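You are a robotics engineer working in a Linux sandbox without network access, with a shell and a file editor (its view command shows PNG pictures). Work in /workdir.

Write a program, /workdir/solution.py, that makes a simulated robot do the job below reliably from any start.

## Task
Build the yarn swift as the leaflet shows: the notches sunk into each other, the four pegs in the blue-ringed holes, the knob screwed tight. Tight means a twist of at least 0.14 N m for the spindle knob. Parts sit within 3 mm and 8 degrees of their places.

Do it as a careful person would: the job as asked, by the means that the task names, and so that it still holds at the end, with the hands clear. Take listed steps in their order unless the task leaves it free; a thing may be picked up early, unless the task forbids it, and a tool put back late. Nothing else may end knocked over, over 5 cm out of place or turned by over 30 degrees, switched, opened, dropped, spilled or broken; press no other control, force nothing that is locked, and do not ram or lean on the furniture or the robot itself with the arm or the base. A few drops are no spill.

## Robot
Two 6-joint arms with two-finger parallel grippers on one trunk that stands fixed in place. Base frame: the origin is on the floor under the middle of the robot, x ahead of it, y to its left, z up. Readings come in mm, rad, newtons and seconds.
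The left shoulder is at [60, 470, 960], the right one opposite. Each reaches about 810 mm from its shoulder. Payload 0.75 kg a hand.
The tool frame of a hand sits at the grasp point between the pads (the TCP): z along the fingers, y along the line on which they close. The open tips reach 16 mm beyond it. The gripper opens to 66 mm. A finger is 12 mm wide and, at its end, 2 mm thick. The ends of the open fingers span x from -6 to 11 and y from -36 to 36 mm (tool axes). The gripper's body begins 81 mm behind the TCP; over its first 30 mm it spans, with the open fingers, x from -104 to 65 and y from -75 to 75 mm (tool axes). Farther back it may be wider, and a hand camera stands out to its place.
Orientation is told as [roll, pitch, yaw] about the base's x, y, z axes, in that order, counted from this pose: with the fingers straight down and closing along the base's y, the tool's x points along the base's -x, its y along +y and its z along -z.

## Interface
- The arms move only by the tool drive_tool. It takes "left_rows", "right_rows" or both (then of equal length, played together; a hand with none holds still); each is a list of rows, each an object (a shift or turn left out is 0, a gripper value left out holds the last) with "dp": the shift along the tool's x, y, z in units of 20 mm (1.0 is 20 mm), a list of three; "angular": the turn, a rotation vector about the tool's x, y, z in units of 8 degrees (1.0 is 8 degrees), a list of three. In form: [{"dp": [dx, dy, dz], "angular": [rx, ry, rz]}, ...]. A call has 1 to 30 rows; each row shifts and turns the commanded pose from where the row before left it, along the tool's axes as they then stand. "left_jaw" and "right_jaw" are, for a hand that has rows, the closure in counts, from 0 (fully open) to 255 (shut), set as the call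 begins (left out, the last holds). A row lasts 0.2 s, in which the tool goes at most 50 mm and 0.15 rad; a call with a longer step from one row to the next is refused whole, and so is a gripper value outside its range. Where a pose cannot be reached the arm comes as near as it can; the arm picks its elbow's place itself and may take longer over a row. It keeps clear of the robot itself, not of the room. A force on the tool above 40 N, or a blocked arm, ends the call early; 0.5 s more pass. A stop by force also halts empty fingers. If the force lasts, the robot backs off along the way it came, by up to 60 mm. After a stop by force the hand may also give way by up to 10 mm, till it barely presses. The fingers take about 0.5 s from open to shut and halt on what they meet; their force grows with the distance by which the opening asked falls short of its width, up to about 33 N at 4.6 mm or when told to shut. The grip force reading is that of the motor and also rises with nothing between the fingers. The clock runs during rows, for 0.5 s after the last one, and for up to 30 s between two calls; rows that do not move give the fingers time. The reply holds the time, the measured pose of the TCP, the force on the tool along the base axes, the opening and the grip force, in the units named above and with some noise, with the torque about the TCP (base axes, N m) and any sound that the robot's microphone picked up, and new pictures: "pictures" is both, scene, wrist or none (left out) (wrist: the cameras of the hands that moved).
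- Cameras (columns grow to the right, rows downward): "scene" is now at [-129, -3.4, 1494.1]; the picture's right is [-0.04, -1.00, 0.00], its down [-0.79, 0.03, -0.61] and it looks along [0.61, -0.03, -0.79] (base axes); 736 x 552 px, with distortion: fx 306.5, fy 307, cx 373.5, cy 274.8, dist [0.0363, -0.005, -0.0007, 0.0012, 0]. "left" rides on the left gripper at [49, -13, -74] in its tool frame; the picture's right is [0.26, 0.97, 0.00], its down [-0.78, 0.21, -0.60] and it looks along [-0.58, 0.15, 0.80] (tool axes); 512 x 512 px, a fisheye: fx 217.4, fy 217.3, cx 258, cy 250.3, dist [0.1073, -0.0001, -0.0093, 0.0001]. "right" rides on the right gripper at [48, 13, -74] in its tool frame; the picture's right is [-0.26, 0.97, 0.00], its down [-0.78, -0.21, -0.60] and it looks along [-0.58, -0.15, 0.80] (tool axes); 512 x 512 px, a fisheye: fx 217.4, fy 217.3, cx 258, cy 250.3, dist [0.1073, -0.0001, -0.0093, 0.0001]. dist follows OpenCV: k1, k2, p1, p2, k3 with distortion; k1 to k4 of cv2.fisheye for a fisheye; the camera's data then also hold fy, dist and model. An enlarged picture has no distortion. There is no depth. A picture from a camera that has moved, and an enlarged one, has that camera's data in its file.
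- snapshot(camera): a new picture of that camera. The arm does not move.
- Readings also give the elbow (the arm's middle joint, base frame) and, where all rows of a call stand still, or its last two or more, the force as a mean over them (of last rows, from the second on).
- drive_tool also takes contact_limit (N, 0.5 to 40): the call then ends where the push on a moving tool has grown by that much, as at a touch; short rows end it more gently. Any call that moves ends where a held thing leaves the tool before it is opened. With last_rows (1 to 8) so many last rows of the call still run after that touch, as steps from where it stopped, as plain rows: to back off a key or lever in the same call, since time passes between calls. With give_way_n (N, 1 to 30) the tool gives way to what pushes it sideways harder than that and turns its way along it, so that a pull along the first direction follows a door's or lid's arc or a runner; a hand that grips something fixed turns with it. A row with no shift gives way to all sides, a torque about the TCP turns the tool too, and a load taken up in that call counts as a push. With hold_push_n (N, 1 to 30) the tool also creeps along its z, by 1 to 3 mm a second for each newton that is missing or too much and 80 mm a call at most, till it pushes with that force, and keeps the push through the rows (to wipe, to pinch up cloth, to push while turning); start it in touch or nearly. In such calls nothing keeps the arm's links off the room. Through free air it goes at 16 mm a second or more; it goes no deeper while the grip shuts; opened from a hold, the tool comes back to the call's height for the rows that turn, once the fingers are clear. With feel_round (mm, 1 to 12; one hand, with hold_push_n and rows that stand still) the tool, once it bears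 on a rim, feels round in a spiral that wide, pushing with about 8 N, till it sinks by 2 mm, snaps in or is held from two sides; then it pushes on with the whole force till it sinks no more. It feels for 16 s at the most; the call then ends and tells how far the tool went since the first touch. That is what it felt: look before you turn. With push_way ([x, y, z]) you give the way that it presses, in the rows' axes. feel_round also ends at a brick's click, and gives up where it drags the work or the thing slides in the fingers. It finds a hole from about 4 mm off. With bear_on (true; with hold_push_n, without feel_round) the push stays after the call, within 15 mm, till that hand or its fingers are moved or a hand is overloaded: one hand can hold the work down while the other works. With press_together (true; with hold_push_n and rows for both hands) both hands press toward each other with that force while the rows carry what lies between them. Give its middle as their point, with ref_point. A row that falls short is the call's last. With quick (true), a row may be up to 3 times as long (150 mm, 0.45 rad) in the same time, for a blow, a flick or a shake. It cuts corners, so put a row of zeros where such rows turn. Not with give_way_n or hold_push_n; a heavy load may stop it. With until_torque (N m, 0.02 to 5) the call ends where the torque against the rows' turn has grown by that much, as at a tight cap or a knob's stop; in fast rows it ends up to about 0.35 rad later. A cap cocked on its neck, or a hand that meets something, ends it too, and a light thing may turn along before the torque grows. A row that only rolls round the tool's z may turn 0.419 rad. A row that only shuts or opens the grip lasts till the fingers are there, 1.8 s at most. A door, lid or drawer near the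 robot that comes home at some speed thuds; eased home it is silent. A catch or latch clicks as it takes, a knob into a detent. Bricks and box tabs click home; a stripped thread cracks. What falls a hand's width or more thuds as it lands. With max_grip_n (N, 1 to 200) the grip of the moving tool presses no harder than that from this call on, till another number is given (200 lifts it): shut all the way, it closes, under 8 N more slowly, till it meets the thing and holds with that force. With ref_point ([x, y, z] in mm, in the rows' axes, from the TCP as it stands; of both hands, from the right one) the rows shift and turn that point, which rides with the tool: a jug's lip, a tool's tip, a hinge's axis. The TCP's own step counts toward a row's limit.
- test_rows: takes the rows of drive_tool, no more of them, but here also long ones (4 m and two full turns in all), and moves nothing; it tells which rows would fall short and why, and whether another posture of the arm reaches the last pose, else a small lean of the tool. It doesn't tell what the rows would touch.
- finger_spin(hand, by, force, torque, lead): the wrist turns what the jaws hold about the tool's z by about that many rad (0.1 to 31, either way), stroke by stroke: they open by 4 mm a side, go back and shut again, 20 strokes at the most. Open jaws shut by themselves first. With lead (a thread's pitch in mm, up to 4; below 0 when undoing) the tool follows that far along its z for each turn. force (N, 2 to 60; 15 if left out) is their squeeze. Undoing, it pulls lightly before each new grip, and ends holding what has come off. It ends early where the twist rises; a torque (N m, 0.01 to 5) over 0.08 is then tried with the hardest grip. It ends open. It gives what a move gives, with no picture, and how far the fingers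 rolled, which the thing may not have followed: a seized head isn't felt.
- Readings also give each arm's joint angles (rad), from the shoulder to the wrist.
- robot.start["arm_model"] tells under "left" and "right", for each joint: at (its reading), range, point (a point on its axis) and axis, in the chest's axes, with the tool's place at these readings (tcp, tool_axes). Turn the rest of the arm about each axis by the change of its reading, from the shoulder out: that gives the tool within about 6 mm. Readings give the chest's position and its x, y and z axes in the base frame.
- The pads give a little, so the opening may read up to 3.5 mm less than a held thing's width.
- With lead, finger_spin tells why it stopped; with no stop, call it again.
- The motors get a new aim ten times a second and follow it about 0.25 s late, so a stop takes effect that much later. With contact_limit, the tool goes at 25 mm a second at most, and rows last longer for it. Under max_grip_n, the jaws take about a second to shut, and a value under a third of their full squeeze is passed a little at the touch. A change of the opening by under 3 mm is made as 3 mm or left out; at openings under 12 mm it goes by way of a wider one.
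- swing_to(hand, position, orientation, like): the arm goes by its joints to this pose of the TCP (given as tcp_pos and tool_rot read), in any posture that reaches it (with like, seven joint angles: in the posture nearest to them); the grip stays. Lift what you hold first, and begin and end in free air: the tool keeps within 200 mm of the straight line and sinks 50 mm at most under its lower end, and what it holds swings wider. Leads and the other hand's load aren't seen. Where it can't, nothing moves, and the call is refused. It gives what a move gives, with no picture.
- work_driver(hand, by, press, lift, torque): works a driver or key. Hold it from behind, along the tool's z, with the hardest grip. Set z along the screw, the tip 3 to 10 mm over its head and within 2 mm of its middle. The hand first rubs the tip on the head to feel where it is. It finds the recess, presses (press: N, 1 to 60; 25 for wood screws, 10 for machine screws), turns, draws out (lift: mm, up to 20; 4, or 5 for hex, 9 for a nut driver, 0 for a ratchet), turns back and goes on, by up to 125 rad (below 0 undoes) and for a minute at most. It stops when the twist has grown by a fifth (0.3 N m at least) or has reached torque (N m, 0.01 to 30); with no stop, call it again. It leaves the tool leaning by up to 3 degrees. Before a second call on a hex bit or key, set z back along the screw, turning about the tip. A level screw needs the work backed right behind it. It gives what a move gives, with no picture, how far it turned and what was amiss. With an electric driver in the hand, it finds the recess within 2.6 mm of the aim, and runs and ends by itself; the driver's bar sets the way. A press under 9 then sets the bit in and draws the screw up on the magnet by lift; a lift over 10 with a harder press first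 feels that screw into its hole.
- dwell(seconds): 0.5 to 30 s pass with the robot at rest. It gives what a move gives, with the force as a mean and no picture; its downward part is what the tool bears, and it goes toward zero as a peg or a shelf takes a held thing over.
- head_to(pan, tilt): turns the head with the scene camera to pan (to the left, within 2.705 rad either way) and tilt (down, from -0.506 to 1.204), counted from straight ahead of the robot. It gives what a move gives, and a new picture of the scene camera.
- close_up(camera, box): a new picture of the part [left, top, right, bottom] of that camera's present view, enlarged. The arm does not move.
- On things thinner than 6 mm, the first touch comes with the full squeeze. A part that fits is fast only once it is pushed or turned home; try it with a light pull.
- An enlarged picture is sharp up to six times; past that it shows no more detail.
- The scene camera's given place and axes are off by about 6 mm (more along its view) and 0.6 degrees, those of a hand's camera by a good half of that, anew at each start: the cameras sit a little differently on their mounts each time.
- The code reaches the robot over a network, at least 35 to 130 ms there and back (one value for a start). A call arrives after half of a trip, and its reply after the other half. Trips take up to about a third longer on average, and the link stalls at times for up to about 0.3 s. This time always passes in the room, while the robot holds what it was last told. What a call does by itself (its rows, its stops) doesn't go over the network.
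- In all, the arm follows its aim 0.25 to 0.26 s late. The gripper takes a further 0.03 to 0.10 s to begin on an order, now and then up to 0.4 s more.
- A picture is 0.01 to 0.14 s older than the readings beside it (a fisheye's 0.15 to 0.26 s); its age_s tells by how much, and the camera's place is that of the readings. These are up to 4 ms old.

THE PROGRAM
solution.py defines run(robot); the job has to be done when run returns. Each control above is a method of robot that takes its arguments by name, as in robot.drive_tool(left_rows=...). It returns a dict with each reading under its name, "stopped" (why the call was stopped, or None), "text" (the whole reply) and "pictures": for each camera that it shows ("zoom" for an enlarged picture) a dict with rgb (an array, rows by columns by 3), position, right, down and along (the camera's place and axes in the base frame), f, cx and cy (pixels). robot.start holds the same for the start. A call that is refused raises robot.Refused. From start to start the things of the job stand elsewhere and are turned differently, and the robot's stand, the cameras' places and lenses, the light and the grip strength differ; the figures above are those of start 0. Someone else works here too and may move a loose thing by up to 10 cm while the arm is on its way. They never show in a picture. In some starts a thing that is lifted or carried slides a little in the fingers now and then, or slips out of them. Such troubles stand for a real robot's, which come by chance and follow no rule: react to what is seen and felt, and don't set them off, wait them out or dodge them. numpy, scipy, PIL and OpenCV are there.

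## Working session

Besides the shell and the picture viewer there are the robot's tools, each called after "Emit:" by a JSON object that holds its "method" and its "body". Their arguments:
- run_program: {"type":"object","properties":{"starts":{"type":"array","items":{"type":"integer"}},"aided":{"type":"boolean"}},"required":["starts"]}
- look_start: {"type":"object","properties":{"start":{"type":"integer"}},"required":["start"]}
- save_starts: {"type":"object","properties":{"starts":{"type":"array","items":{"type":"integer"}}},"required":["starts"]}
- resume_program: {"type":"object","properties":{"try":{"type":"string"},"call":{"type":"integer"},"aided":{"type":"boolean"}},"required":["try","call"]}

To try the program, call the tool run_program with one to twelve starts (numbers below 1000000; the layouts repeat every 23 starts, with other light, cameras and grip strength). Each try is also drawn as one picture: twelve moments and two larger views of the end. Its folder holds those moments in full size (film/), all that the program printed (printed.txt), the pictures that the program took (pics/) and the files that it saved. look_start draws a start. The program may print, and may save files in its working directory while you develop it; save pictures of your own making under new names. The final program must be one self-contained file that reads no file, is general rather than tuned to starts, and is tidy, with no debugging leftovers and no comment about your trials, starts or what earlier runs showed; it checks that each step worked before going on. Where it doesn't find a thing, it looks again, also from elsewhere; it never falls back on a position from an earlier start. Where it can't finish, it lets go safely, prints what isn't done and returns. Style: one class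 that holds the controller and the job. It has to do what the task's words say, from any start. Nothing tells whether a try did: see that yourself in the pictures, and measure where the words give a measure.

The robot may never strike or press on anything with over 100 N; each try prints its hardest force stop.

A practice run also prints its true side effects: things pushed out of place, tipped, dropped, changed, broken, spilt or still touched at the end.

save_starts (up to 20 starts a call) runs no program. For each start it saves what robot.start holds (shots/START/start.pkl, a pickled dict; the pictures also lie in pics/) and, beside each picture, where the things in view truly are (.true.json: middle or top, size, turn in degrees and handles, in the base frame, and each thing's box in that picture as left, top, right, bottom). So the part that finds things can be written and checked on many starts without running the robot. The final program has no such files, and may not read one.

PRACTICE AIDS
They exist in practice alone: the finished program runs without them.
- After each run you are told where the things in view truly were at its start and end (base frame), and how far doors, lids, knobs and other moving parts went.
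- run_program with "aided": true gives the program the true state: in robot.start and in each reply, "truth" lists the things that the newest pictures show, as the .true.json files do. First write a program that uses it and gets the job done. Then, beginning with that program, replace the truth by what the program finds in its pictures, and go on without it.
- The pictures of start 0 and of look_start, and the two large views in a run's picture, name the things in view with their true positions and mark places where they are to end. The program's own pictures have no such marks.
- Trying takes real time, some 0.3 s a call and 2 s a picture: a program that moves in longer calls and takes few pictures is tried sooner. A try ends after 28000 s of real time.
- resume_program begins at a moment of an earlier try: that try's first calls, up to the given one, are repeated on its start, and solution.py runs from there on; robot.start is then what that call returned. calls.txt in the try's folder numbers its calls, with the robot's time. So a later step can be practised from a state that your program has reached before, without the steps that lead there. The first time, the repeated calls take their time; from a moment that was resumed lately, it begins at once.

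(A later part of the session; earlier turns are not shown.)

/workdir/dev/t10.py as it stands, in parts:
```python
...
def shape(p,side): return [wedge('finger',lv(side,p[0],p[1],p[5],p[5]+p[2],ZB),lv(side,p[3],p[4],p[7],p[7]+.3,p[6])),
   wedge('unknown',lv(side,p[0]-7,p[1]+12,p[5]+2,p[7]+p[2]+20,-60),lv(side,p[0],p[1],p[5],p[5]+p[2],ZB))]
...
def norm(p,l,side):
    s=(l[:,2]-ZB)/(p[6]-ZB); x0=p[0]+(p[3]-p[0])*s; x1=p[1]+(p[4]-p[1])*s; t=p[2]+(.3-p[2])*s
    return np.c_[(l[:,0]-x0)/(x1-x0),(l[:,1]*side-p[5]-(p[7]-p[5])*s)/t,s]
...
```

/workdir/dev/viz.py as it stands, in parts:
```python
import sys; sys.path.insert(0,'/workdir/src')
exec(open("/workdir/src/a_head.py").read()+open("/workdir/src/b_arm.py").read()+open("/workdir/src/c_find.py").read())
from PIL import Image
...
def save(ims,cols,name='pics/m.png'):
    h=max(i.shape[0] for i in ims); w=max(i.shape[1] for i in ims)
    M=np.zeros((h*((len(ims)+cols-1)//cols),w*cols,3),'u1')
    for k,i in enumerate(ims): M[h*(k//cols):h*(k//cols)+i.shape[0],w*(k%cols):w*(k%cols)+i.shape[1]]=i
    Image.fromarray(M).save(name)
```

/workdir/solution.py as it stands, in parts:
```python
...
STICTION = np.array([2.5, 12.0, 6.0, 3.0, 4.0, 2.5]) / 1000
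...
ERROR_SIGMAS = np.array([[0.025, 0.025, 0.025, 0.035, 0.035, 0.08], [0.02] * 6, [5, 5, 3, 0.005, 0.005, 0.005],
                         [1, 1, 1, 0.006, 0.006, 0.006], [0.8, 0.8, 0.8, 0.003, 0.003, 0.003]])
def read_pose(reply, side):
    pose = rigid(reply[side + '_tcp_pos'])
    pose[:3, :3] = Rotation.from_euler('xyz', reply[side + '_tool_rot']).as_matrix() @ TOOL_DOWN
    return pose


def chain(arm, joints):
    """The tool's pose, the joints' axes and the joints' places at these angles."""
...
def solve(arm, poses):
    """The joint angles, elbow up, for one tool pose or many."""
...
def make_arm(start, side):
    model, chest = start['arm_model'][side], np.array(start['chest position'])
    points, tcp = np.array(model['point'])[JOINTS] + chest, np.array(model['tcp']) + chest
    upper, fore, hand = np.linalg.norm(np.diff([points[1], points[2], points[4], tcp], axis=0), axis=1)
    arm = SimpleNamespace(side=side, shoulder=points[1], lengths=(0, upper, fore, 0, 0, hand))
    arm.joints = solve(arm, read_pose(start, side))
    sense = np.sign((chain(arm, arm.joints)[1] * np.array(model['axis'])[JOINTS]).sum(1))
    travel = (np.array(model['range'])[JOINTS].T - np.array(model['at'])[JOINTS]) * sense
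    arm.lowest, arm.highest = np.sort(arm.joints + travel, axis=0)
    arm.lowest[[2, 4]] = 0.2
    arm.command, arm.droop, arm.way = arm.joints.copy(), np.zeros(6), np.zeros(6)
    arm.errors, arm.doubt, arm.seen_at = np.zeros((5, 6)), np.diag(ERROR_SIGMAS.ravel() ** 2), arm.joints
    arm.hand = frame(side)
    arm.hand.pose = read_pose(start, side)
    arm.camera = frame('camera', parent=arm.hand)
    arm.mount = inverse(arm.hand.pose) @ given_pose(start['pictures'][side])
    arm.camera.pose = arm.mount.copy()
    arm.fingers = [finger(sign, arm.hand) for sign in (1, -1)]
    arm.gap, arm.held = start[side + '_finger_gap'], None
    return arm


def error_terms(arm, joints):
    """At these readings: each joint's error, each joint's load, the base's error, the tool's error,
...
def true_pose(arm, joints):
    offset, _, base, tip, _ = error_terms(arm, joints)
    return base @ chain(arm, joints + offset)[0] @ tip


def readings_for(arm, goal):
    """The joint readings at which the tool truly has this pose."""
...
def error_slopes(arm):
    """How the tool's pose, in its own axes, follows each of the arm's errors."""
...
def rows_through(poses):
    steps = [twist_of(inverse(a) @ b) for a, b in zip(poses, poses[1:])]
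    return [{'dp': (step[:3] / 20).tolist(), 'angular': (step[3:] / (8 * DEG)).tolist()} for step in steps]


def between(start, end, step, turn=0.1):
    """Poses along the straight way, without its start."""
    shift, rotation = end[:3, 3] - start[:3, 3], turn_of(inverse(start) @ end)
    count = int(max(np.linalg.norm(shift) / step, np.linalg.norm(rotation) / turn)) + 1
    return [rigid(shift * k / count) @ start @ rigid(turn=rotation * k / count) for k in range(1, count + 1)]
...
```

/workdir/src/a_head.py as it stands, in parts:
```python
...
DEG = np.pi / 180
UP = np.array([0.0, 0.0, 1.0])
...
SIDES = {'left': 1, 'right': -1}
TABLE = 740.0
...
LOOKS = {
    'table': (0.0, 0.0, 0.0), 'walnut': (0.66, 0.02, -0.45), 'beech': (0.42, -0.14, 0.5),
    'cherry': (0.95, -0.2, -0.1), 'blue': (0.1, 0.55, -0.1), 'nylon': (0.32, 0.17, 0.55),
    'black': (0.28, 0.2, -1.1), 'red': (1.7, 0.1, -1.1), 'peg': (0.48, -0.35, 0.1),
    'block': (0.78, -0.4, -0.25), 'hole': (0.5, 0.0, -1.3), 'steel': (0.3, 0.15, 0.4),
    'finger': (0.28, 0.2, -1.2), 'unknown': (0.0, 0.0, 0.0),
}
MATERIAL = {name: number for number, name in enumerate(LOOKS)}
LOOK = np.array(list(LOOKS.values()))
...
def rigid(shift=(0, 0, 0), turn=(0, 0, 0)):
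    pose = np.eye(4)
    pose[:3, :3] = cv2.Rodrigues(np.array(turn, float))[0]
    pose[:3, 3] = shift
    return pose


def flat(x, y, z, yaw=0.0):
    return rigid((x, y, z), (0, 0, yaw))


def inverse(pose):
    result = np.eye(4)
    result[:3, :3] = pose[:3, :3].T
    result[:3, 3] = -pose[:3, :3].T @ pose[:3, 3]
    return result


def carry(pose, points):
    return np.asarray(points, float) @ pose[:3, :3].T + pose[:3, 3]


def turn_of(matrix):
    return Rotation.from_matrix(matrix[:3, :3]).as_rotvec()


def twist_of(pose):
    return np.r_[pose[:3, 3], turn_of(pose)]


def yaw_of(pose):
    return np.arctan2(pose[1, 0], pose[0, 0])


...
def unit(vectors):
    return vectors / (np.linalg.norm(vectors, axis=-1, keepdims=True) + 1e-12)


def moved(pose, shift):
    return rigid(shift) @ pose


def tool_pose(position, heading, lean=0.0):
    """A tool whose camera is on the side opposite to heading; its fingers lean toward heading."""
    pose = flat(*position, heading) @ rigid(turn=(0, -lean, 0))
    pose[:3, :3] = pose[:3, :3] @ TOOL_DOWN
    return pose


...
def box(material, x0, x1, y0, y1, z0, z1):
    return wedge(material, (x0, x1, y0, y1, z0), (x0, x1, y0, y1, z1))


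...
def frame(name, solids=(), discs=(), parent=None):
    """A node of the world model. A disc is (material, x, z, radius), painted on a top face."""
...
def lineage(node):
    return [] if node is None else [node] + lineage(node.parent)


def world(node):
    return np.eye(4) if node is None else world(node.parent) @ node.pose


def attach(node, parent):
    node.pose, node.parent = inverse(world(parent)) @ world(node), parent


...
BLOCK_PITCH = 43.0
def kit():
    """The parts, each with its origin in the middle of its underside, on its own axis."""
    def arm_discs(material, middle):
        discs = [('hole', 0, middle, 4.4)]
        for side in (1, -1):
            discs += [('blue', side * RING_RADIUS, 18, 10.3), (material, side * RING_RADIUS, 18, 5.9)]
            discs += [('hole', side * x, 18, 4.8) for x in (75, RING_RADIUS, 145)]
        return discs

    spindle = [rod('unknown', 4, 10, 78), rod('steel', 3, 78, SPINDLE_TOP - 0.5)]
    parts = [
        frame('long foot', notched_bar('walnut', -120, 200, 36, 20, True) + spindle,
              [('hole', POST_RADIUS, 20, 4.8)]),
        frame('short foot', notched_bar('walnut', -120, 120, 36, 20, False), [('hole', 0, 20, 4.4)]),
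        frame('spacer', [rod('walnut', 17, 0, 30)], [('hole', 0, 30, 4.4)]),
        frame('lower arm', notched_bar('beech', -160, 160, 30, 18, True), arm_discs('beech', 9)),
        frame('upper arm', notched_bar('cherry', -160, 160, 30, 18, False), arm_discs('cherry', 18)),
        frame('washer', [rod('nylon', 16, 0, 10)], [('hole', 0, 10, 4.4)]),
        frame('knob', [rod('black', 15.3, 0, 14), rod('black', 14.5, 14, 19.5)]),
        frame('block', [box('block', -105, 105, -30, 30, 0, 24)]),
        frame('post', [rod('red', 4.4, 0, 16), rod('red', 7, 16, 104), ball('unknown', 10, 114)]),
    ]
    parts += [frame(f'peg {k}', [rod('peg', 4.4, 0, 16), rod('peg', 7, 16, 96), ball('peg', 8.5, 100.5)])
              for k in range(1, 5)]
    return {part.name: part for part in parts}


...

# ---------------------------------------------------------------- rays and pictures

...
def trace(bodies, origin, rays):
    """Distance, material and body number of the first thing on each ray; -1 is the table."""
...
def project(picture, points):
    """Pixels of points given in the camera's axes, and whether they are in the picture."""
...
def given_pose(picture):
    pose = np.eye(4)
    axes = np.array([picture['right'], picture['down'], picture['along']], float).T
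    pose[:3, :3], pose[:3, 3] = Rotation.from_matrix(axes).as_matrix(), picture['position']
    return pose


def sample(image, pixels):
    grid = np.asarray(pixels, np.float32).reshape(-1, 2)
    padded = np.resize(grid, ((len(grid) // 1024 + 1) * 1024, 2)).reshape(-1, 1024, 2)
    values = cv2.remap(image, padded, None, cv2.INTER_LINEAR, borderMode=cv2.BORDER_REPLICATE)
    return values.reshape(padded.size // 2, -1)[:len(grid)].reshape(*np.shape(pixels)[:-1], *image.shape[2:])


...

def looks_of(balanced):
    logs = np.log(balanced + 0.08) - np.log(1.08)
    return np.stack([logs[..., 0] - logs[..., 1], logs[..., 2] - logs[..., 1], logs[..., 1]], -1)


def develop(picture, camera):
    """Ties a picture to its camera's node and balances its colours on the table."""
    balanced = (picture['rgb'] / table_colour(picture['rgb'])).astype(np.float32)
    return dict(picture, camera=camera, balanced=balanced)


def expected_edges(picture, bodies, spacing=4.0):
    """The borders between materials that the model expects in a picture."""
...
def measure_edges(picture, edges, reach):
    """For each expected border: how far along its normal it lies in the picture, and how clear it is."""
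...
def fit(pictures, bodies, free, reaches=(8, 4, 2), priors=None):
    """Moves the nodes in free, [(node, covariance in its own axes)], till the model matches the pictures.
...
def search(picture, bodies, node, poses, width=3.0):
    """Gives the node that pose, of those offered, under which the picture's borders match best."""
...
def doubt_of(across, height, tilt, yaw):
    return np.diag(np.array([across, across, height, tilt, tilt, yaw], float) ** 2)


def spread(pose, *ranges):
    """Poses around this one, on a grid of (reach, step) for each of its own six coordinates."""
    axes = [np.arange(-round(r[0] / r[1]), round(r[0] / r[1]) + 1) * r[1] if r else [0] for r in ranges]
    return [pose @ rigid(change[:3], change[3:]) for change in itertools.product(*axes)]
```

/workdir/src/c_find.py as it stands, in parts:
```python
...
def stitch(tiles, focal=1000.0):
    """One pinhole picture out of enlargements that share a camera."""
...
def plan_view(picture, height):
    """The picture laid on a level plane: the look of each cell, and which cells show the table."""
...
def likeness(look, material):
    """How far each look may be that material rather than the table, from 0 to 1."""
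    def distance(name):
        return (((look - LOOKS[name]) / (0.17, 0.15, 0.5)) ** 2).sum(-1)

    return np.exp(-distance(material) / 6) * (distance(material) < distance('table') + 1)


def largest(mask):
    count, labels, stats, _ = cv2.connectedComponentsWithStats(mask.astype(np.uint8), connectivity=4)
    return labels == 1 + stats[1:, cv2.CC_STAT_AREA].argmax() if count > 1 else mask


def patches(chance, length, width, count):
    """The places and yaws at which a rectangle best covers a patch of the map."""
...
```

View /workdir/pics/m.png

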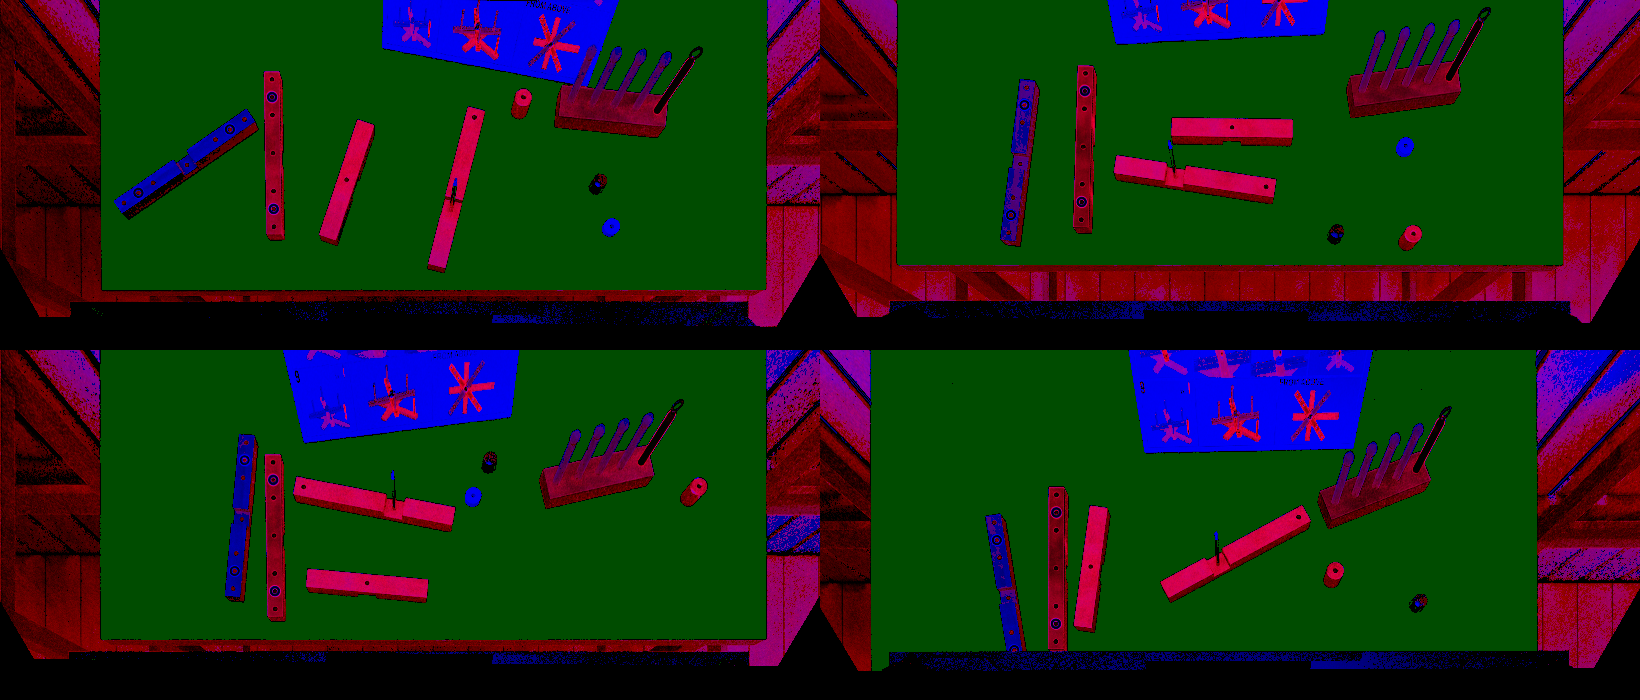

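```bash
cd /workdir && python - <<'E'
s=open('src/a_head.py').read()
a=s.index("    'table': (0.0"); b=s.index("MATERIAL = {")
s=s[:a]+'''    'table': (0.0, 0.0, 0.0), 'walnut': (0.54, -0.07, -0.35), 'beech': (0.35, -0.12, 0.48),
    'cherry': (0.77, -0.24, -0.05), 'blue': (0.1, 0.55, -0.1), 'nylon': (0.24, 0.16, 0.65),
    'black': (0.24, 0.12, -0.88), 'red': (1.52, -0.03, -1.03), 'peg': (0.41, -0.23, 0.23),
    'block': (0.59, -0.31, -0.14), 'hole': (0.55, -0.2, -1.25), 'steel': (0.24, 0.16, 0.55),
    'finger': (0.26, 0.16, -1.1), 'unknown': (0.0, 0.0, 0.0),
}
'''+s[b:]
open('src/a_head.py','w').write(s)
E
cat > src/d_plan.py <<'E'


# ---------------------------------------------------------------- room to move

PINCH = np.array([2.5, 0.0, 8.0])
FULL_GAP = 66.0
FINGER_BALLS = np.array([(x, y, z, radius) for xs, y, z, radius in (
    ((0.5, 5.5), 1.0, 13.5, 2.5), ((-2, 7), 2.5, 6, 3.5), ((-3, 6), 5, -2, 5), ((-4, 6), 7.5, -12, 7.5),
    ((-6, 8), 13, -27, 12), ((-9, 9), 20, -46, 16), ((-12, 8), 22, -68, 18)) for x in xs])
HAND_BALLS = np.array([(x, y, -99, 19) for x in (-15, 15) for y in (-58, -29, 0, 29, 58)] + [
    (47, -10, -90, 21), (47, 10, -90, 21), (-78, -12, -106, 27), (-78, 12, -106, 27), (-50, 0, -122, 32),
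    (0, 0, -140, 45), (0, 0, -200, 45)], float)


def finger_balls(gap):
    balls = FINGER_BALLS + (0, gap / 2, 0, 0)
    return np.vstack([balls, balls * (1, -1, 1, 1)])


def part_balls(part):
    """Balls (x, y, z, radius) that roughly fill a part, in its own axes."""
    balls = []
    for solid in part.solids:
        low, high = solid.corners.min(0), solid.corners.max(0)
        radius = max((high - low).min() / 2, 4.0)
        counts = np.ceil((high - low) / (2.5 * radius)).astype(int)
        steps = [np.linspace(a + radius, b - radius, n) if n > 1 else [(a + b) / 2] for a, b, n in zip(low, high, counts)]
        balls += [(*point, radius) for point in itertools.product(*steps)]
    return np.array(balls)


def spread_balls(poses, balls):
    """The balls as each of these poses carries them."""
    centres = np.einsum('kij,nj->kni', poses[:, :3, :3], balls[:, :3]) + poses[:, None, :3, 3]
    return np.dstack([centres, np.broadcast_to(balls[:, 3], centres.shape[:2])])


def arm_balls(arm, poses):
    """The hand without its fingers, and the forearm, at each of these tool poses."""
    swing, lift = solve(arm, poses).T[:2]
    way = np.column_stack([np.cos(swing) * np.cos(lift), np.sin(swing) * np.cos(lift), -np.sin(lift)])
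    hand = spread_balls(poses, HAND_BALLS)
    elbow = np.column_stack([arm.shoulder + arm.lengths[1] * way, np.full(len(poses), 40.0)])
    share = np.array([0.2, 0.4, 0.6, 0.8, 1.0])[:, None]
    return np.hstack([hand, hand[:, -1:] * (1 - share) + elbow[:, None] * share])


def room(balls, bodies, enough=30.0):
    """For each set of balls, the least distance to any of the bodies, up to enough."""
    least = np.full(balls.shape[:2], enough)
    for body in bodies:
        local = carry(inverse(world(body)), balls[..., :3])
        reach = balls[..., 3:] + enough
        near = ((local > body.low - reach) & (local < body.high + reach)).all(-1)
        for solid in body.solids if near.any() else ():
            low, high = solid.corners.min(0), solid.corners.max(0)
            beyond = np.abs(local[near] - (low + high) / 2) - (high - low) / 2
            if solid.kind != 'wedge':
                beyond = np.column_stack([np.hypot(*local[near].T[:2]) - solid.radius, beyond[:, 2]])
            distance = np.linalg.norm(np.maximum(beyond, 0), axis=1) + np.minimum(beyond.max(1), 0)
            least[near] = np.minimum(least[near], distance - balls[near][:, 3])
    return least.min(1)


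def strain(arm, poses):
    """How awkward each tool pose is for the arm; inf where it is out of reach."""
    joints = solve(arm, poses) - arm.errors[0]
    margin = np.minimum(joints - arm.lowest, arm.highest - joints)
    cost = 12 * np.maximum(0.85 - joints[..., 2], 0) ** 2 + 3 * np.maximum(0.55 - margin[..., 5], 0)
    cost += 3 * np.maximum(0.7 - joints[..., 4], 0) + 0.3 * np.maximum(np.abs(joints[..., 3]) - 0.7, 0)
    return np.where((margin > (0.1, 0.04, 0.17, 0.2, 0.15, 0.2)).all(-1), cost, np.inf)


def crowding(distance, wanted):
    return np.where(distance > 0, 3 * np.maximum(1 - distance / wanted, 0) ** 2, np.inf)


def grip_at(point, heading, lean):
    return tool_pose(point, heading, lean) @ rigid(-PINCH)


def is_bar(part):
    return part.name.endswith(('foot', 'arm'))


def is_stick(part):
    return part.name.startswith(('peg', 'post'))


def width_of(part):
    return 14.0 if is_stick(part) else part.high[1] - part.low[1]


def grips_of(part):
    """The ways to hold a part: tool poses in its axes, and how much each is to be avoided."""
    headings = np.arange(24) * 15 * DEG
    if is_bar(part):
        middle = (part.low[0] + part.high[0]) / 2
        offsets = (-10, 15, 40, 65, 90) if middle else (-80, -55, -34, 34, 55, 80)
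        ways = [((x, 0, 11), heading, lean, (abs(x - middle) / 45) ** 2 + 0.5 * (x * np.cos(heading) < 0))
                for x in offsets for heading in (0, np.pi) for lean in (-30, -15, 0, 15, 30, 45)]
    elif is_stick(part):
        ways = [((0, 0, 55), heading, lean, 2 * (lean < 20)) for heading in headings for lean in (0, 25, 35, 45)]
    else:
        height = {'spacer': 20, 'washer': 9.7, 'knob': 12}[part.name]
        ways = [((0, 0, height), heading, lean, 0) for heading in headings for lean in (-25, 0, 12, 24, 36)]
    return (np.array([grip_at(point, heading, lean * DEG) for point, heading, lean, _ in ways]),
            np.array([cost + (lean / 35) ** 2 for _, _, lean, cost in ways]))


def turns_of(part):
    """The turns about its own axis that leave a part looking the same."""
    count = 1 if part.name == 'long foot' else 2 if is_bar(part) or part.name == 'post' else 24
    return np.array([flat(0, 0, 0, 2 * np.pi * k / count) for k in range(count)])
E
cat > src/e_job.py <<'E'


# ---------------------------------------------------------------- the job

class Setback(Exception):
    """A step has not worked; it may be tried again after a new look at the table."""


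class SwiftBuilder:
    """Keeps a model of the table true to the pictures, and moves the arms to build the swift."""

    def __init__(self, robot):
        self.robot = robot
        self.arms = [make_arm(robot.start, side) for side in SIDES]
        self.parts = kit()
        self.found = set()
        self.head = frame('head')
        self.stand = frame('stand', [box('unknown', -300, 182, -640, 640, 780, 837)])
        self.leaflet = frame('leaflet', [box('unknown', 0, 200, -205, 205, 0, 60),
                                         box('unknown', 15, 190, -205, 205, 60, 140),
                                         box('unknown', 40, 160, -205, 205, 140, 270)])
        self.leaflet.pose = flat(2000, 0, TABLE)
        self.table = None
        self.note(robot.start)

    # ------------------------------------------------------------ moving

    def note(self, reply):
        for arm in self.arms:
            arm.joints, arm.gap = solve(arm, read_pose(reply, arm.side)), reply[arm.side + '_finger_gap']
            arm.hand.pose = true_pose(arm, arm.joints)
            for blade, sign in zip(arm.fingers, (1, -1)):
                blade.pose = rigid((0, sign * arm.gap / 2, 0))
        return reply

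    def drive(self, arm, path, gap=None, free=True, **options):
        """Leads the arm through these joint readings, allowing for its droop and its joints' friction."""
        poses, last, way = [chain(arm, arm.command)[0]], arm.joints, np.zeros(6)
        for joints in path:
            moves = np.abs(joints - last) > 0.001
            way, last = np.where(moves, np.sign(joints - last), way), np.where(moves, joints, last)
            arm.command = joints + arm.droop + STICTION * way
            poses += between(poses[-1], chain(arm, arm.command)[0], 45, 0.14)
        rows = rows_through(poses) + [{}] * (2 if gap is None else 4)
        if gap is not None:
            options[arm.side + '_jaw'] = int(np.clip((FULL_GAP - gap) * 255 / FULL_GAP, 0, 255))
        before = arm.joints
        for first in range(0, len(rows), 30):
            reply = self.note(self.robot.drive_tool(**{arm.side + '_rows': rows[first:first + 30]}, **options))
            if reply['stopped']:
                arm.command = arm.joints + arm.droop
                return reply
        if free and len(path):
            slipped = np.abs(arm.joints - before) > 0.002
            missed = arm.command - arm.joints - STICTION * way - arm.droop
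            arm.droop = arm.droop + np.where(slipped | (way * missed > 0), 0.5 * missed, 0)
        return reply

    def move(self, arm, goal, step=15.0, **options):
        """A straight move of the tool to a true pose."""
        return self.drive(arm, [readings_for(arm, pose) for pose in between(arm.hand.pose, goal, step)], **options)

    def settle(self, arm, goal, point=PINCH, tolerance=1.0, tries=5):
        """Repeats a move till this point of the tool is where the goal puts it."""
        for _ in range(tries):
            miss = (carry(arm.hand.pose, point) - carry(goal, point)) * (1, 1, 0.5)
            if np.linalg.norm(miss) < tolerance and np.linalg.norm(turn_of(inverse(goal) @ arm.hand.pose)) < 0.02:
                break
            self.move(arm, goal)

    def set_gap(self, arm, gap):
        return self.drive(arm, [], gap=gap)

    def things(self, *but):
        """The parts whose places are known, without these and what they carry."""
        return [part for name, part in self.parts.items()
                if name in self.found and not any(node is other for node in lineage(part) for other in but)]

    def clearance(self, arm, poses, gap, held=None):
        """How much room the whole arm and what it holds have at each of these tool poses."""
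        balls = finger_balls(gap)
        if held is not None:
            load = part_balls(held)
            balls = np.vstack([balls, np.column_stack([carry(held.pose, load[:, :3]), load[:, 3]])])
        balls = np.hstack([spread_balls(poses, balls), arm_balls(arm, poses)])
        distance = room(balls, self.things(arm.hand) + [self.stand, self.leaflet])
        return np.minimum(np.minimum(distance, (balls[..., 2] - balls[..., 3]).min(1) - TABLE), self.apart(arm, balls))

    def apart(self, arm, balls):
        """How far each set of balls keeps from the other arm, less a margin."""
        other = self.other(arm)
        pose = other.hand.pose[None]
        theirs = np.hstack([arm_balls(other, pose), spread_balls(pose, finger_balls(other.gap)[8::2])])[0]
        least = np.full(balls.shape[:2], np.inf)
        for ball_ in theirs:
            least = np.minimum(least, np.linalg.norm(balls[..., :3] - ball_[:3], axis=2) - balls[..., 3] - ball_[3])
        return least.min(1) - 10

    def other(self, arm):
        return self.arms[arm is self.arms[0]]

    def travel(self, arm, goal, gap=None):
        """Takes the tool to a pose in free air, by the lowest way that keeps clear of everything."""
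        start, widest, best = arm.hand.pose, max(arm.gap, gap or 0), (-np.inf, None)
        low = min(start[2, 3], goal[2, 3])
        for height in low + np.array([0, 25, 50, 75, 100, 130, 160, 200, 250, 300]):
            raised = [moved(pose, max(height - pose[2, 3], 0) * UP) for pose in (start, goal)]
            ends = [np.clip(readings_for(arm, pose), arm.lowest, arm.highest) for pose in raised]
            path = [readings_for(arm, pose) for pose in between(start, raised[0], 20)]
            path += list(np.linspace(*ends, int(np.max(np.abs(ends[1] - ends[0]) / (0.05, 0.06, 0.09, 0.1, 0.1, 0.1))) + 2))
            path += [readings_for(arm, pose) for pose in between(raised[1], goal, 20)]
            path = np.clip(path, arm.lowest, arm.highest)
            poses = np.array([true_pose(arm, joints) for joints in path])
            distance = self.clearance(arm, poses, widest, arm.held)
            away = [np.linalg.norm(poses[:, :2, 3] - end[:2, 3], axis=1) + 150 * np.abs(path - q)[:, 3:].max(1)
                    for end, q in zip((start, goal), ends)]
            wanted = np.minimum(np.minimum(distance[0] + 0.4 * away[0], distance[-1] + 0.4 * away[1]) - 4, 20)
            spare = np.min(distance - wanted)
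            best = max(best, (spare, path), key=lambda option: option[0])
            if spare >= 0:
                break
        if best[0] < -12:
            raise Setback(f'there is no free way for the {arm.side} hand')
        if self.drive(arm, best[1], gap=gap)['stopped']:
            raise Setback(f'the {arm.side} hand was stopped on its way')

    def park(self, arm):
        goal = tool_pose((230, SIDES[arm.side] * 660, 1000), SIDES[arm.side] * 45 * DEG)
        if np.linalg.norm(arm.hand.pose[:3, 3] - goal[:3, 3]) > 40:
            self.travel(arm, goal)

    # ------------------------------------------------------------ seeing

    def scenery(self):
        return self.things() + [self.stand, self.leaflet] + [blade for arm in self.arms for blade in arm.fingers]

    def play(self, part):
        """How far a part may have gone since it was last seen, as a covariance in its own axes."""
        if any(part is arm.held for arm in self.arms):
            return doubt_of(2, 2, 0.04, 0.04 if is_bar(part) else 0.001)
        if part.parent is None:
            return doubt_of(2, 0.05, 0.001, 0.015 if is_bar(part) or part.name == 'block' else 0)
        return doubt_of(0.3, 0.2, 0.005, {'lower arm': 0.05, 'upper arm': 0.01, 'short foot': 0.01}.get(part.name, 0))

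    def scene_picture(self):
        wide = self.note(self.robot.head_to(pan=0, tilt=0.9))['pictures']['scene']
        tiles = []
        for span in ((-780, -230), (-270, 270), (230, 780)):
            corners = [(x, y, z) for x, z in ((210, TABLE), (780, TABLE + 60)) for y in span]
            pixels = project(wide, carry(inverse(given_pose(wide)), corners))[0]
            edges = np.clip(np.r_[pixels.min(0), pixels.max(0)], 0, wide['rgb'].shape[1::-1] * 2)
            tiles.append(self.robot.close_up(camera='scene', box=edges.round().tolist())['pictures']['zoom'])
        if self.table is None:
            self.head.pose = given_pose(wide)
        return develop(stitch(tiles), self.head)

    def find_table(self, picture):
        """The table's outline and the place of the leaflet."""
        look, seen, green = plan_view(picture, TABLE)
        self.table = cv2.convexHull(GRID[largest(green)][:, :2].astype(np.float32))
        paper = seen & ~green & (likeness(look, 'nylon') > 0.3) & self.on_table(GRID) & (GRID[..., 0] > 450)
        paper = largest(cv2.morphologyEx(paper.astype(np.uint8), cv2.MORPH_OPEN, np.ones((5, 5))))
        columns = np.flatnonzero(paper.any(0))
        if len(columns) * CELL < 200:
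            return
        front = GRID[paper.argmax(0)[columns], columns]
        lines = [(slope, np.median(front[:, 0] - slope * front[:, 1])) for slope in np.arange(-0.7, 0.7, 0.01)]
        slope, x = min(lines, key=lambda line: np.minimum(np.abs(front[:, 0] - np.polyval(line, front[:, 1])), 10).sum())
        y = np.mean(np.percentile(front[np.abs(front[:, 0] - x - slope * front[:, 1]) < 8, 1], (0, 100)))
        self.leaflet.pose = flat(x + slope * y, y, TABLE, -np.arctan(slope))

    def on_table(self, points, margin=0.0):
        corners = self.table[:, 0].astype(float)
        inward = unit(np.roll(corners, -1, 0) - corners)[:, ::-1] * (-1, 1)
        return (np.asarray(points)[..., :2] @ inward.T - (inward * corners).sum(1)).min(-1) > margin

    def detect(self, picture, part, anywhere=False):
        """Looks for a part that lies loose on the table, and takes its place into the model."""
        self.found.discard(part.name)
        others = self.scenery()
        low, high = part.low, part.high
        height = TABLE + min(high[2], 24) / 2
        look, seen, _ = plan_view(picture, height)
        chance = likeness(look, list(LOOKS)[part.solids[0].material]) * seen
        chance *= anywhere or self.on_table(GRID, -10)
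        eye, cells = world(picture['camera'])[:3, 3], chance > 0.1
        chance[cells] *= trace(others, eye, unit(GRID[cells] + height * UP - eye))[2] < 0
        part.parent, best = None, (0.0, part.pose)
        for score, place in patches(chance, high[0] - low[0], high[1] - low[1], 3):
            for yaw in (0, np.pi) if part.name == 'long foot' else (0,):
                part.pose = place @ flat(0, 0, TABLE, yaw) @ rigid((-(low[0] + high[0]) / 2, 0, 0))
                along = 45 if is_bar(part) else 9
                search(picture, others + [part], part, spread(part.pose, (along, 3), (9, 3), 0, 0, 0,
                                                              (0.05, 0.025) if high[0] > 50 else 0))
                match = self.match(picture, others + [part], part, doubt_of(6, 0, 0, 0.05 * (high[0] > 50)))
                if match > 0.6:
                    best = max(best, (match + score, part.pose), key=lambda option: option[0])
        part.pose = best[1]
        if best[0]:
            self.found.add(part.name)
        return best[0] > 0

    @staticmethod
    def match(picture, bodies, part, doubt, reaches=(6, 3, 2)):
        """Fits one part to a picture and tells what share of its borders is there."""
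        expected, found = fit([picture], bodies, [(part, doubt)], reaches)[0][part.name]
        return found / max(expected, 15)

    def survey(self):
        """Finds every part with the scene camera."""
        for arm in self.arms:
            self.park(arm)
        picture = self.scene_picture()
        self.find_table(picture)
        for name in ('block', 'long foot', 'upper arm', 'lower arm', 'short foot', 'spacer', 'washer', 'knob'):
            if self.detect(picture, self.parts[name]) and name == 'block':
                self.find_sticks(picture)
        free = [(part, doubt_of(8, 0, 0, 0.03 * (part.high[0] > 50))) for part in self.things() if part.parent is None]
        fit([picture], self.scenery(), [(self.head, doubt_of(5, 7, 0.01, 0.01))] + free, (4, 2, 2))
        return picture

    def find_sticks(self, picture):
        """Finds which holes of the block hold the pegs and the post."""
        block, sticks = self.parts['block'], [part for part in self.parts.values() if is_stick(part)]
        holes = [flat(k * BLOCK_PITCH, 0, 8) for k in range(-2, 3)]
        back = inverse(world(picture['camera']))
        shafts = np.array([carry(block.pose @ hole, np.outer(np.arange(30, 90, 5), UP)) for hole in holes])
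        look = looks_of(sample(picture['balanced'], project(picture, carry(back, shafts))[0]))
        red = likeness(look, 'red').mean(1).argmax()
        for stick, hole in zip(sticks, [holes.pop(red)] + holes):
            stick.parent, stick.pose = block, hole
            self.found.add(stick.name)

    def snapshot(self, arm):
        return develop(self.robot.snapshot(camera=arm.side)['pictures'][arm.side], arm.camera)

    def look(self, arm, loose=(), picture=None, reaches=(14, 7, 3, 2)):
        """Fits the hand and the parts to a picture of its camera and learns the arm's errors from it.

        loose holds (part, covariance) for parts that may have moved more than usual.
        Returns, per part, the share of its borders that were found."""
        picture = picture or self.snapshot(arm)
        keep = np.r_[np.ones(24), np.full(6, error_terms(arm, arm.joints)[4])]
        arm.errors, arm.seen_at = arm.errors * keep.reshape(5, 6), arm.joints
        arm.doubt = arm.doubt * np.outer(keep, keep) + np.diag((1.03 - keep ** 2) * (np.arange(30) >= 24)
                                                              * ERROR_SIGMAS.ravel() ** 2)
        arm.hand.pose = expected = true_pose(arm, arm.joints)
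        slopes, bodies = error_slopes(arm), self.scenery()
        doubt = slopes @ arm.doubt @ slopes.T
        wider = {part.name: covariance for part, covariance in loose}
        free = [(arm.hand, doubt)] + [(part, wider.get(part.name, self.play(part))) for part in self.things()]
        priors = [node.pose for node, _ in free]
        if np.trace(doubt[3:, 3:]) > 0.03 ** 2:
            turns = spread(np.eye(4), 0, 0, 0, (0.18, 0.02), (0.18, 0.02), (0.15, 0.03))
            search(picture, bodies, arm.hand, [expected @ arm.camera.pose @ turn @ inverse(arm.camera.pose)
                                               for turn in turns], 4)
        tally, covariance = fit([picture], bodies, free, reaches, priors)
        shares = {name: found / max(count, 10) for name, (count, found) in tally.items()}
        count, found = sum(tally[part.name] for part in self.things(arm.hand))
        for (node, _), prior in zip(free[1:], priors[1:]):
            if shares[node.name] < 0.4 and not any(child.parent is node for child in self.things()):
                node.pose = prior
        if found > 0.5 * count + 10:
            gain = arm.doubt @ slopes.T @ np.linalg.inv(doubt)
            arm.errors = arm.errors + (gain @ twist_of(inverse(expected) @ arm.hand.pose)).reshape(5, 6)
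            arm.doubt = arm.doubt - gain @ (doubt - covariance[:6, :6]) @ gain.T
        else:
            for (node, _), prior in zip(free, priors):
                if not any(arm.hand is above for above in lineage(node)):
                    node.pose = prior
        arm.hand.pose = true_pose(arm, arm.joints)
        return shares

    def calibrate(self, arm):
        """Learns how the camera sits on the hand, from the fingers, and how the arm errs, from the parts."""
        sign, mount = SIDES[arm.side], doubt_of(4, 4, 0.005, 0.005)
        for x, y, heading, lean in ((430, 330, -20, 0), (400, 140, -100, 0), (480, 250, -20, 25), (400, 430, 70, 0)):
            self.travel(arm, tool_pose((x, sign * y, 940), sign * heading * DEG, lean * DEG), FULL_GAP)
            picture, before = self.snapshot(arm), arm.camera.pose
            if np.trace(mount) > 9:
                search(picture, arm.fingers, arm.camera,
                       [moved(arm.mount, shift) for shift in itertools.product(np.arange(-12, 13, 1.5), repeat=3)])
            tally, covariance = fit([picture], arm.fingers, [(arm.camera, mount)], (5, 3, 2), [before])
            if tally['finger'][1] > 0.6 * tally['finger'][0]:
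                mount = covariance
            else:
                arm.camera.pose = before
            self.look(arm, picture=picture)

    # ------------------------------------------------------------ planning

    def effort(self, arm, poses, part, gap):
        """How awkward and how cramped each tool pose is while the hand takes or leaves this part."""
        cost = strain(arm, poses)
        rows = np.flatnonzero(np.isfinite(cost))
        if len(rows):
            bodies = self.things(part, arm.hand) + [self.stand, self.leaflet]
            hand = arm_balls(arm, poses[rows])
            distance = np.minimum(room(hand, bodies), (hand[..., 2] - hand[..., 3]).min(1) - TABLE)
            cost[rows] += crowding(np.minimum(distance, self.apart(arm, hand)) - 4, 20)
            cost[rows] += crowding(room(spread_balls(poses[rows], finger_balls(gap)), bodies, 10) + 1.5, 10)
        return cost

    def ways_to_hold(self, arm, part):
        """The grips by which this arm can take the part where it is, and their costs."""
        grips, cost = grips_of(part)
        poses = world(part) @ grips
        cost = cost + self.effort(arm, poses, part, width_of(part) + 9)
        cost += crowding(room(arm_balls(arm, poses), [part]), 10)
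        return grips[np.isfinite(cost)], cost[np.isfinite(cost)]

    def plan(self, part, seat, arms=None):
        """The best hand and grip for taking a part to a seat, with the seat turned to suit."""
        best = SimpleNamespace(cost=np.inf)
        for arm in arms or self.arms:
            grips, cost = self.ways_to_hold(arm, part)
            if not len(grips):
                continue
            seats = seat @ turns_of(part)
            poses = (seats[None] @ grips[:, None]).reshape(-1, 4, 4)
            total = cost[:, None] + self.effort(arm, poses, part, width_of(part) + 6).reshape(len(grips), -1)
            g, s = np.unravel_index(total.argmin(), total.shape)
            if total[g, s] < best.cost:
                best = SimpleNamespace(cost=total[g, s], arm=arm, grip=grips[g], turn=turns_of(part)[s])
        return best

    # ------------------------------------------------------------ handling

    def take(self, arm, part, grip):
        """Takes a part by this grip, lifts it and sees that it is held."""
        width, others = width_of(part), self.things(part) + [self.stand, self.leaflet]
        pose = (world(part) @ grip)[None]
        gap = max(width + np.array([9, 13, 18, 24]), key=lambda gap: min(
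            room(spread_balls(pose, finger_balls(gap)), others)[0], (gap - width) / 2))
        rise = (20 if is_bar(part) else part.high[2]) - carry(grip, (2.5, 0, 16))[2]
        self.travel(arm, moved(world(part) @ grip, (rise + 25) * UP), gap)
        root = lineage(part)[-1]
        for height in (rise + 6, 0):
            if self.look(arm, [(root, doubt_of(5, 0.05, 0.001, 0.04 * (root.high[0] > 50)))])[part.name] < 0.5:
                raise Setback(f'the {part.name} is not where it was')
            goal = moved(world(part) @ grip, height * UP)
            self.move(arm, goal, step=8)
            self.settle(arm, goal, tolerance=1.3, tries=3)
        self.set_gap(arm, 0)
        if not width - 5 < arm.gap < width + 2:
            raise Setback(f'the fingers missed the {part.name}')
        attach(part, arm.hand)
        part.pose[1, 3] -= carry(part.pose, carry(grip, PINCH))[1]
        arm.held = part
        self.move(arm, moved(arm.hand.pose, (30 if is_stick(part) else 20) * UP), step=8)
E
cat > dev/exp.py <<'E'


import pickle, time, os
from PIL import Image
np.set_printoptions(precision=2, suppress=True, linewidth=220)
def overlay(pic,bodies,s=1.5,reach=2):
    e=expected_edges(pic,bodies); off,cl=measure_edges(pic,e,reach)
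    im=cv2.resize(pic['rgb'],None,fx=s,fy=s,interpolation=cv2.INTER_CUBIC).copy()
    for p,o,c in zip(e.pixels,off,cl):
        col=(0,255,255) if c>0.2 and abs(o)<1.3 else ((255,0,255) if c>0.2 else (255,0,0))
        cv2.circle(im,tuple(int(round(v)) for v in (p+0.5)*s-0.5),1,col,-1)
    return im
def six(T): return twist_of(T)*[1,1,1,57.3,57.3,57.3]
class Spy:
    def __init__(s,robot): s.r=robot; s.n=0; s.start=robot.start; s.Refused=robot.Refused; s.truth=None; s.last=None
    def __getattr__(s,name):
        def call(**k):
            s.n+=1; r=getattr(s.r,name)(**k)
            if r.get('truth'): s.truth=r['truth']
            if 'left_tcp_pos' in r: s.last=r
            if r.get('stopped') or 'sound' in r.get('text','').lower() or 'heard' in r.get('text','').lower(): log('  !',name,r.get('stopped'),[l for l in r['text'].split('\n') if not l.startswith(('left_','right_','chest','head','t:'))])
            return r
        return call
OUT=None; SPY=None
def log(*a): print(f'[{SPY.n}]',*a,file=OUT,flush=True)
class Dev(SwiftBuilder):
    def look(s,arm,loose=(),picture=None,**k):
        picture=picture or s.snapshot(arm); before=arm.hand.pose; P={p.name:p.pose for p in s.things()}; t=time.time()
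        r=super().look(arm,loose,picture,**k)
        names=[p.name for p,_ in loose]+([arm.held.name] if arm.held else [])
        log('look',arm.side,'hand',six(inverse(before)@arm.hand.pose),*[f'| {n} {r[n]:.2f} {six(inverse(P[n])@s.parts[n].pose)}' for n in dict.fromkeys(names)],'' if names else {n:round(float(v),2) for n,v in r.items() if v>0})
        Image.fromarray(overlay(picture,s.scenery())).save(f'o{SPY.n:03d}.jpg',quality=90)
        return r
    def state(s,arm,tag,goal=None):
        r=SPY.last; h=arm.side
        log(tag,'' if goal is None else np.r_[arm.hand.pose[:3,3]-goal[:3,3],turn_of(arm.hand.pose@inverse(goal))*57.3],'F',np.array(r[h+'_wrist_force']),'M',np.array(r[h+'_moment']),'gap',arm.gap,r[h+'_grasp_force'])
    def move(s,arm,goal,**k):
        r=super().move(arm,goal,**k); s.state(arm,'  move',goal); return r
    def travel(s,arm,goal,gap=None):
        super().travel(arm,goal,gap); s.state(arm,'travel',goal)
    def set_gap(s,arm,gap):
        r=super().set_gap(arm,gap); s.state(arm,'  gap'); return r
    def plan(s,part,seat,arms=None):
        t=time.time(); p=super().plan(part,seat,arms)
        if np.isfinite(p.cost): log('plan',part.name,p.arm.side,round(p.cost,2),carry(p.grip,PINCH),'z',p.grip[:3,2],'x',p.grip[:3,0],round(time.time()-t,1))
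        else: log('plan',part.name,'none')
        return p
    def zoom(s,point,size=60):
        w=s.robot.snapshot(camera='scene')['pictures']['scene']; u,v=project(w,carry(inverse(s.head.pose),[point]))[0][0]
        z=s.robot.close_up(camera='scene',box=[u-size,v-size*.75,u+size,v+size*.75])['pictures']['zoom']
        Image.fromarray(z['rgb']).save(f'z{SPY.n:03d}.jpg',quality=92)
def begin(robot):
    global OUT,SPY
    OUT=open('out.txt','w'); SPY=Spy(robot); return Dev(SPY)
E
cat > dev/mk.sh <<'E'
#!/bin/bash
cd /workdir; cat src/[a-z]_*.py "$@" > solution.py; python -c "import ast;ast.parse(open('solution.py').read())"
E
chmod +x dev/mk.sh
cat > dev/x1.py <<'E'
def run(robot):
    b=begin(robot); t=time.time()
    pic=b.survey(); log('survey',time.time()-t,{n:np.r_[world(p)[:2,3],yaw_of(world(p))/DEG].round(1).tolist() for n,p in b.parts.items() if n in b.found},six(b.leaflet.pose))
    Image.fromarray(overlay(pic,b.scenery(),1)).save('survey.jpg')
    for arm in b.arms:
        b.calibrate(arm); log('mount',six(arm.camera.pose@inverse(arm.mount)),'\n',arm.errors*np.array([[57.3]*6]*2+[[1]*3+[57.3]*3]*3)); b.park(arm)
    foot,part=b.parts['long foot'],b.parts['short foot']
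    seat=flat(0,0,0,np.pi/2); p=b.plan(part,foot.pose@seat); arm=p.arm; seat=seat@p.turn
    b.take(arm,part,p.grip); b.look(arm)
    goal=lambda h:foot.pose@rigid(h*UP)@seat@inverse(part.pose)
    b.travel(arm,goal(100))
    for h in (90,84):
        b.look(arm,[(foot,doubt_of(4,.05,.001,.03))]); b.move(arm,goal(h)); b.settle(arm,goal(h),carry(part.pose,(0,0,10)),0.7)
    b.look(arm,[(foot,doubt_of(4,.05,.001,.03))]); log('rel',six(inverse(foot.pose@seat)@world(part)))
    for h in (74,62,40,22,12,0,-4):
        b.move(arm,goal(h),step=5,free=False); b.look(arm,[(foot,doubt_of(4,.05,.001,.03))]); log('rel',h,six(inverse(foot.pose@seat)@world(part)))
    b.set_gap(arm,50); attach(part,foot); arm.held=None
    b.move(arm,moved(arm.hand.pose,50*UP)); b.look(arm,[(part,doubt_of(1,5,.03,.03))]); log('rel',six(inverse(seat)@part.pose))
    b.park(arm)
E
dev/mk.sh dev/exp.py dev/x1.py
```

```text
(no output)
```

Emit:
{"method": "run_program", "body": {"starts": [3]}}

```text
start 3: the program ran to its end; ended at 145 s after 72 calls; force stops 0; side effects: none; picture: runs/012_start3/film.png
truly, at the start (base frame, mm): long swift foot middle [378.0, 71.0, 785.0], turned -109.0 degrees; short swift foot middle [414.0, 293.0, 750.0], turned -1.0 degrees; tall spacer middle [381.0, -306.0, 755.0], turned -40.0 degrees; lower swift arm middle [461.0, 376.0, 749.0], turned 169.0 degrees; upper swift arm middle [512.0, 553.0, 749.0], turned -178.0 degrees; nylon washer middle [618.0, 38.0, 745.0], turned -12.0 degrees; skein peg middle [485.0, -154.0, 802.0], turned -96.0 degrees; skein peg middle [481.0, -197.0, 802.0], turned -96.0 degrees; skein peg middle [476.0, -239.0, 802.0], turned -96.0 degrees; skein peg middle [471.0, -282.0, 802.0], turned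 -96.0 degrees; yarn guide post middle [466.0, -325.0, 810.0], turned -96.0 degrees; spindle knob middle [345.0, -371.0, 751.0], turned -32.0 degrees; peg block middle [476.0, -239.0, 752.0], turned -96.0 degrees
truly, at the end (base frame, mm): long swift foot middle [379.0, 71.0, 785.0], turned -110.0 degrees; short swift foot middle [393.0, 108.0, 750.0], turned -19.0 degrees; tall spacer middle [381.0, -306.0, 755.0], turned -40.0 degrees; lower swift arm middle [461.0, 376.0, 749.0], turned 169.0 degrees; upper swift arm middle [512.0, 553.0, 749.0], turned -178.0 degrees; nylon washer middle [618.0, 38.0, 745.0], turned -12.0 degrees; skein peg middle [485.0, -154.0, 802.0], turned -96.0 degrees; skein peg middle [481.0, -197.0, 802.0], turned -96.0 degrees; skein peg middle [476.0, -239.0, 802.0], turned -96.0 degrees; skein peg middle [471.0, -282.0, 802.0], turned -96.0 degrees; yarn guide post middle [466.0, -325.0, 810.0], turned -96.0 degrees; spindle knob middle [345.0, -371.0, 751.0], turned -32.0 degrees
```

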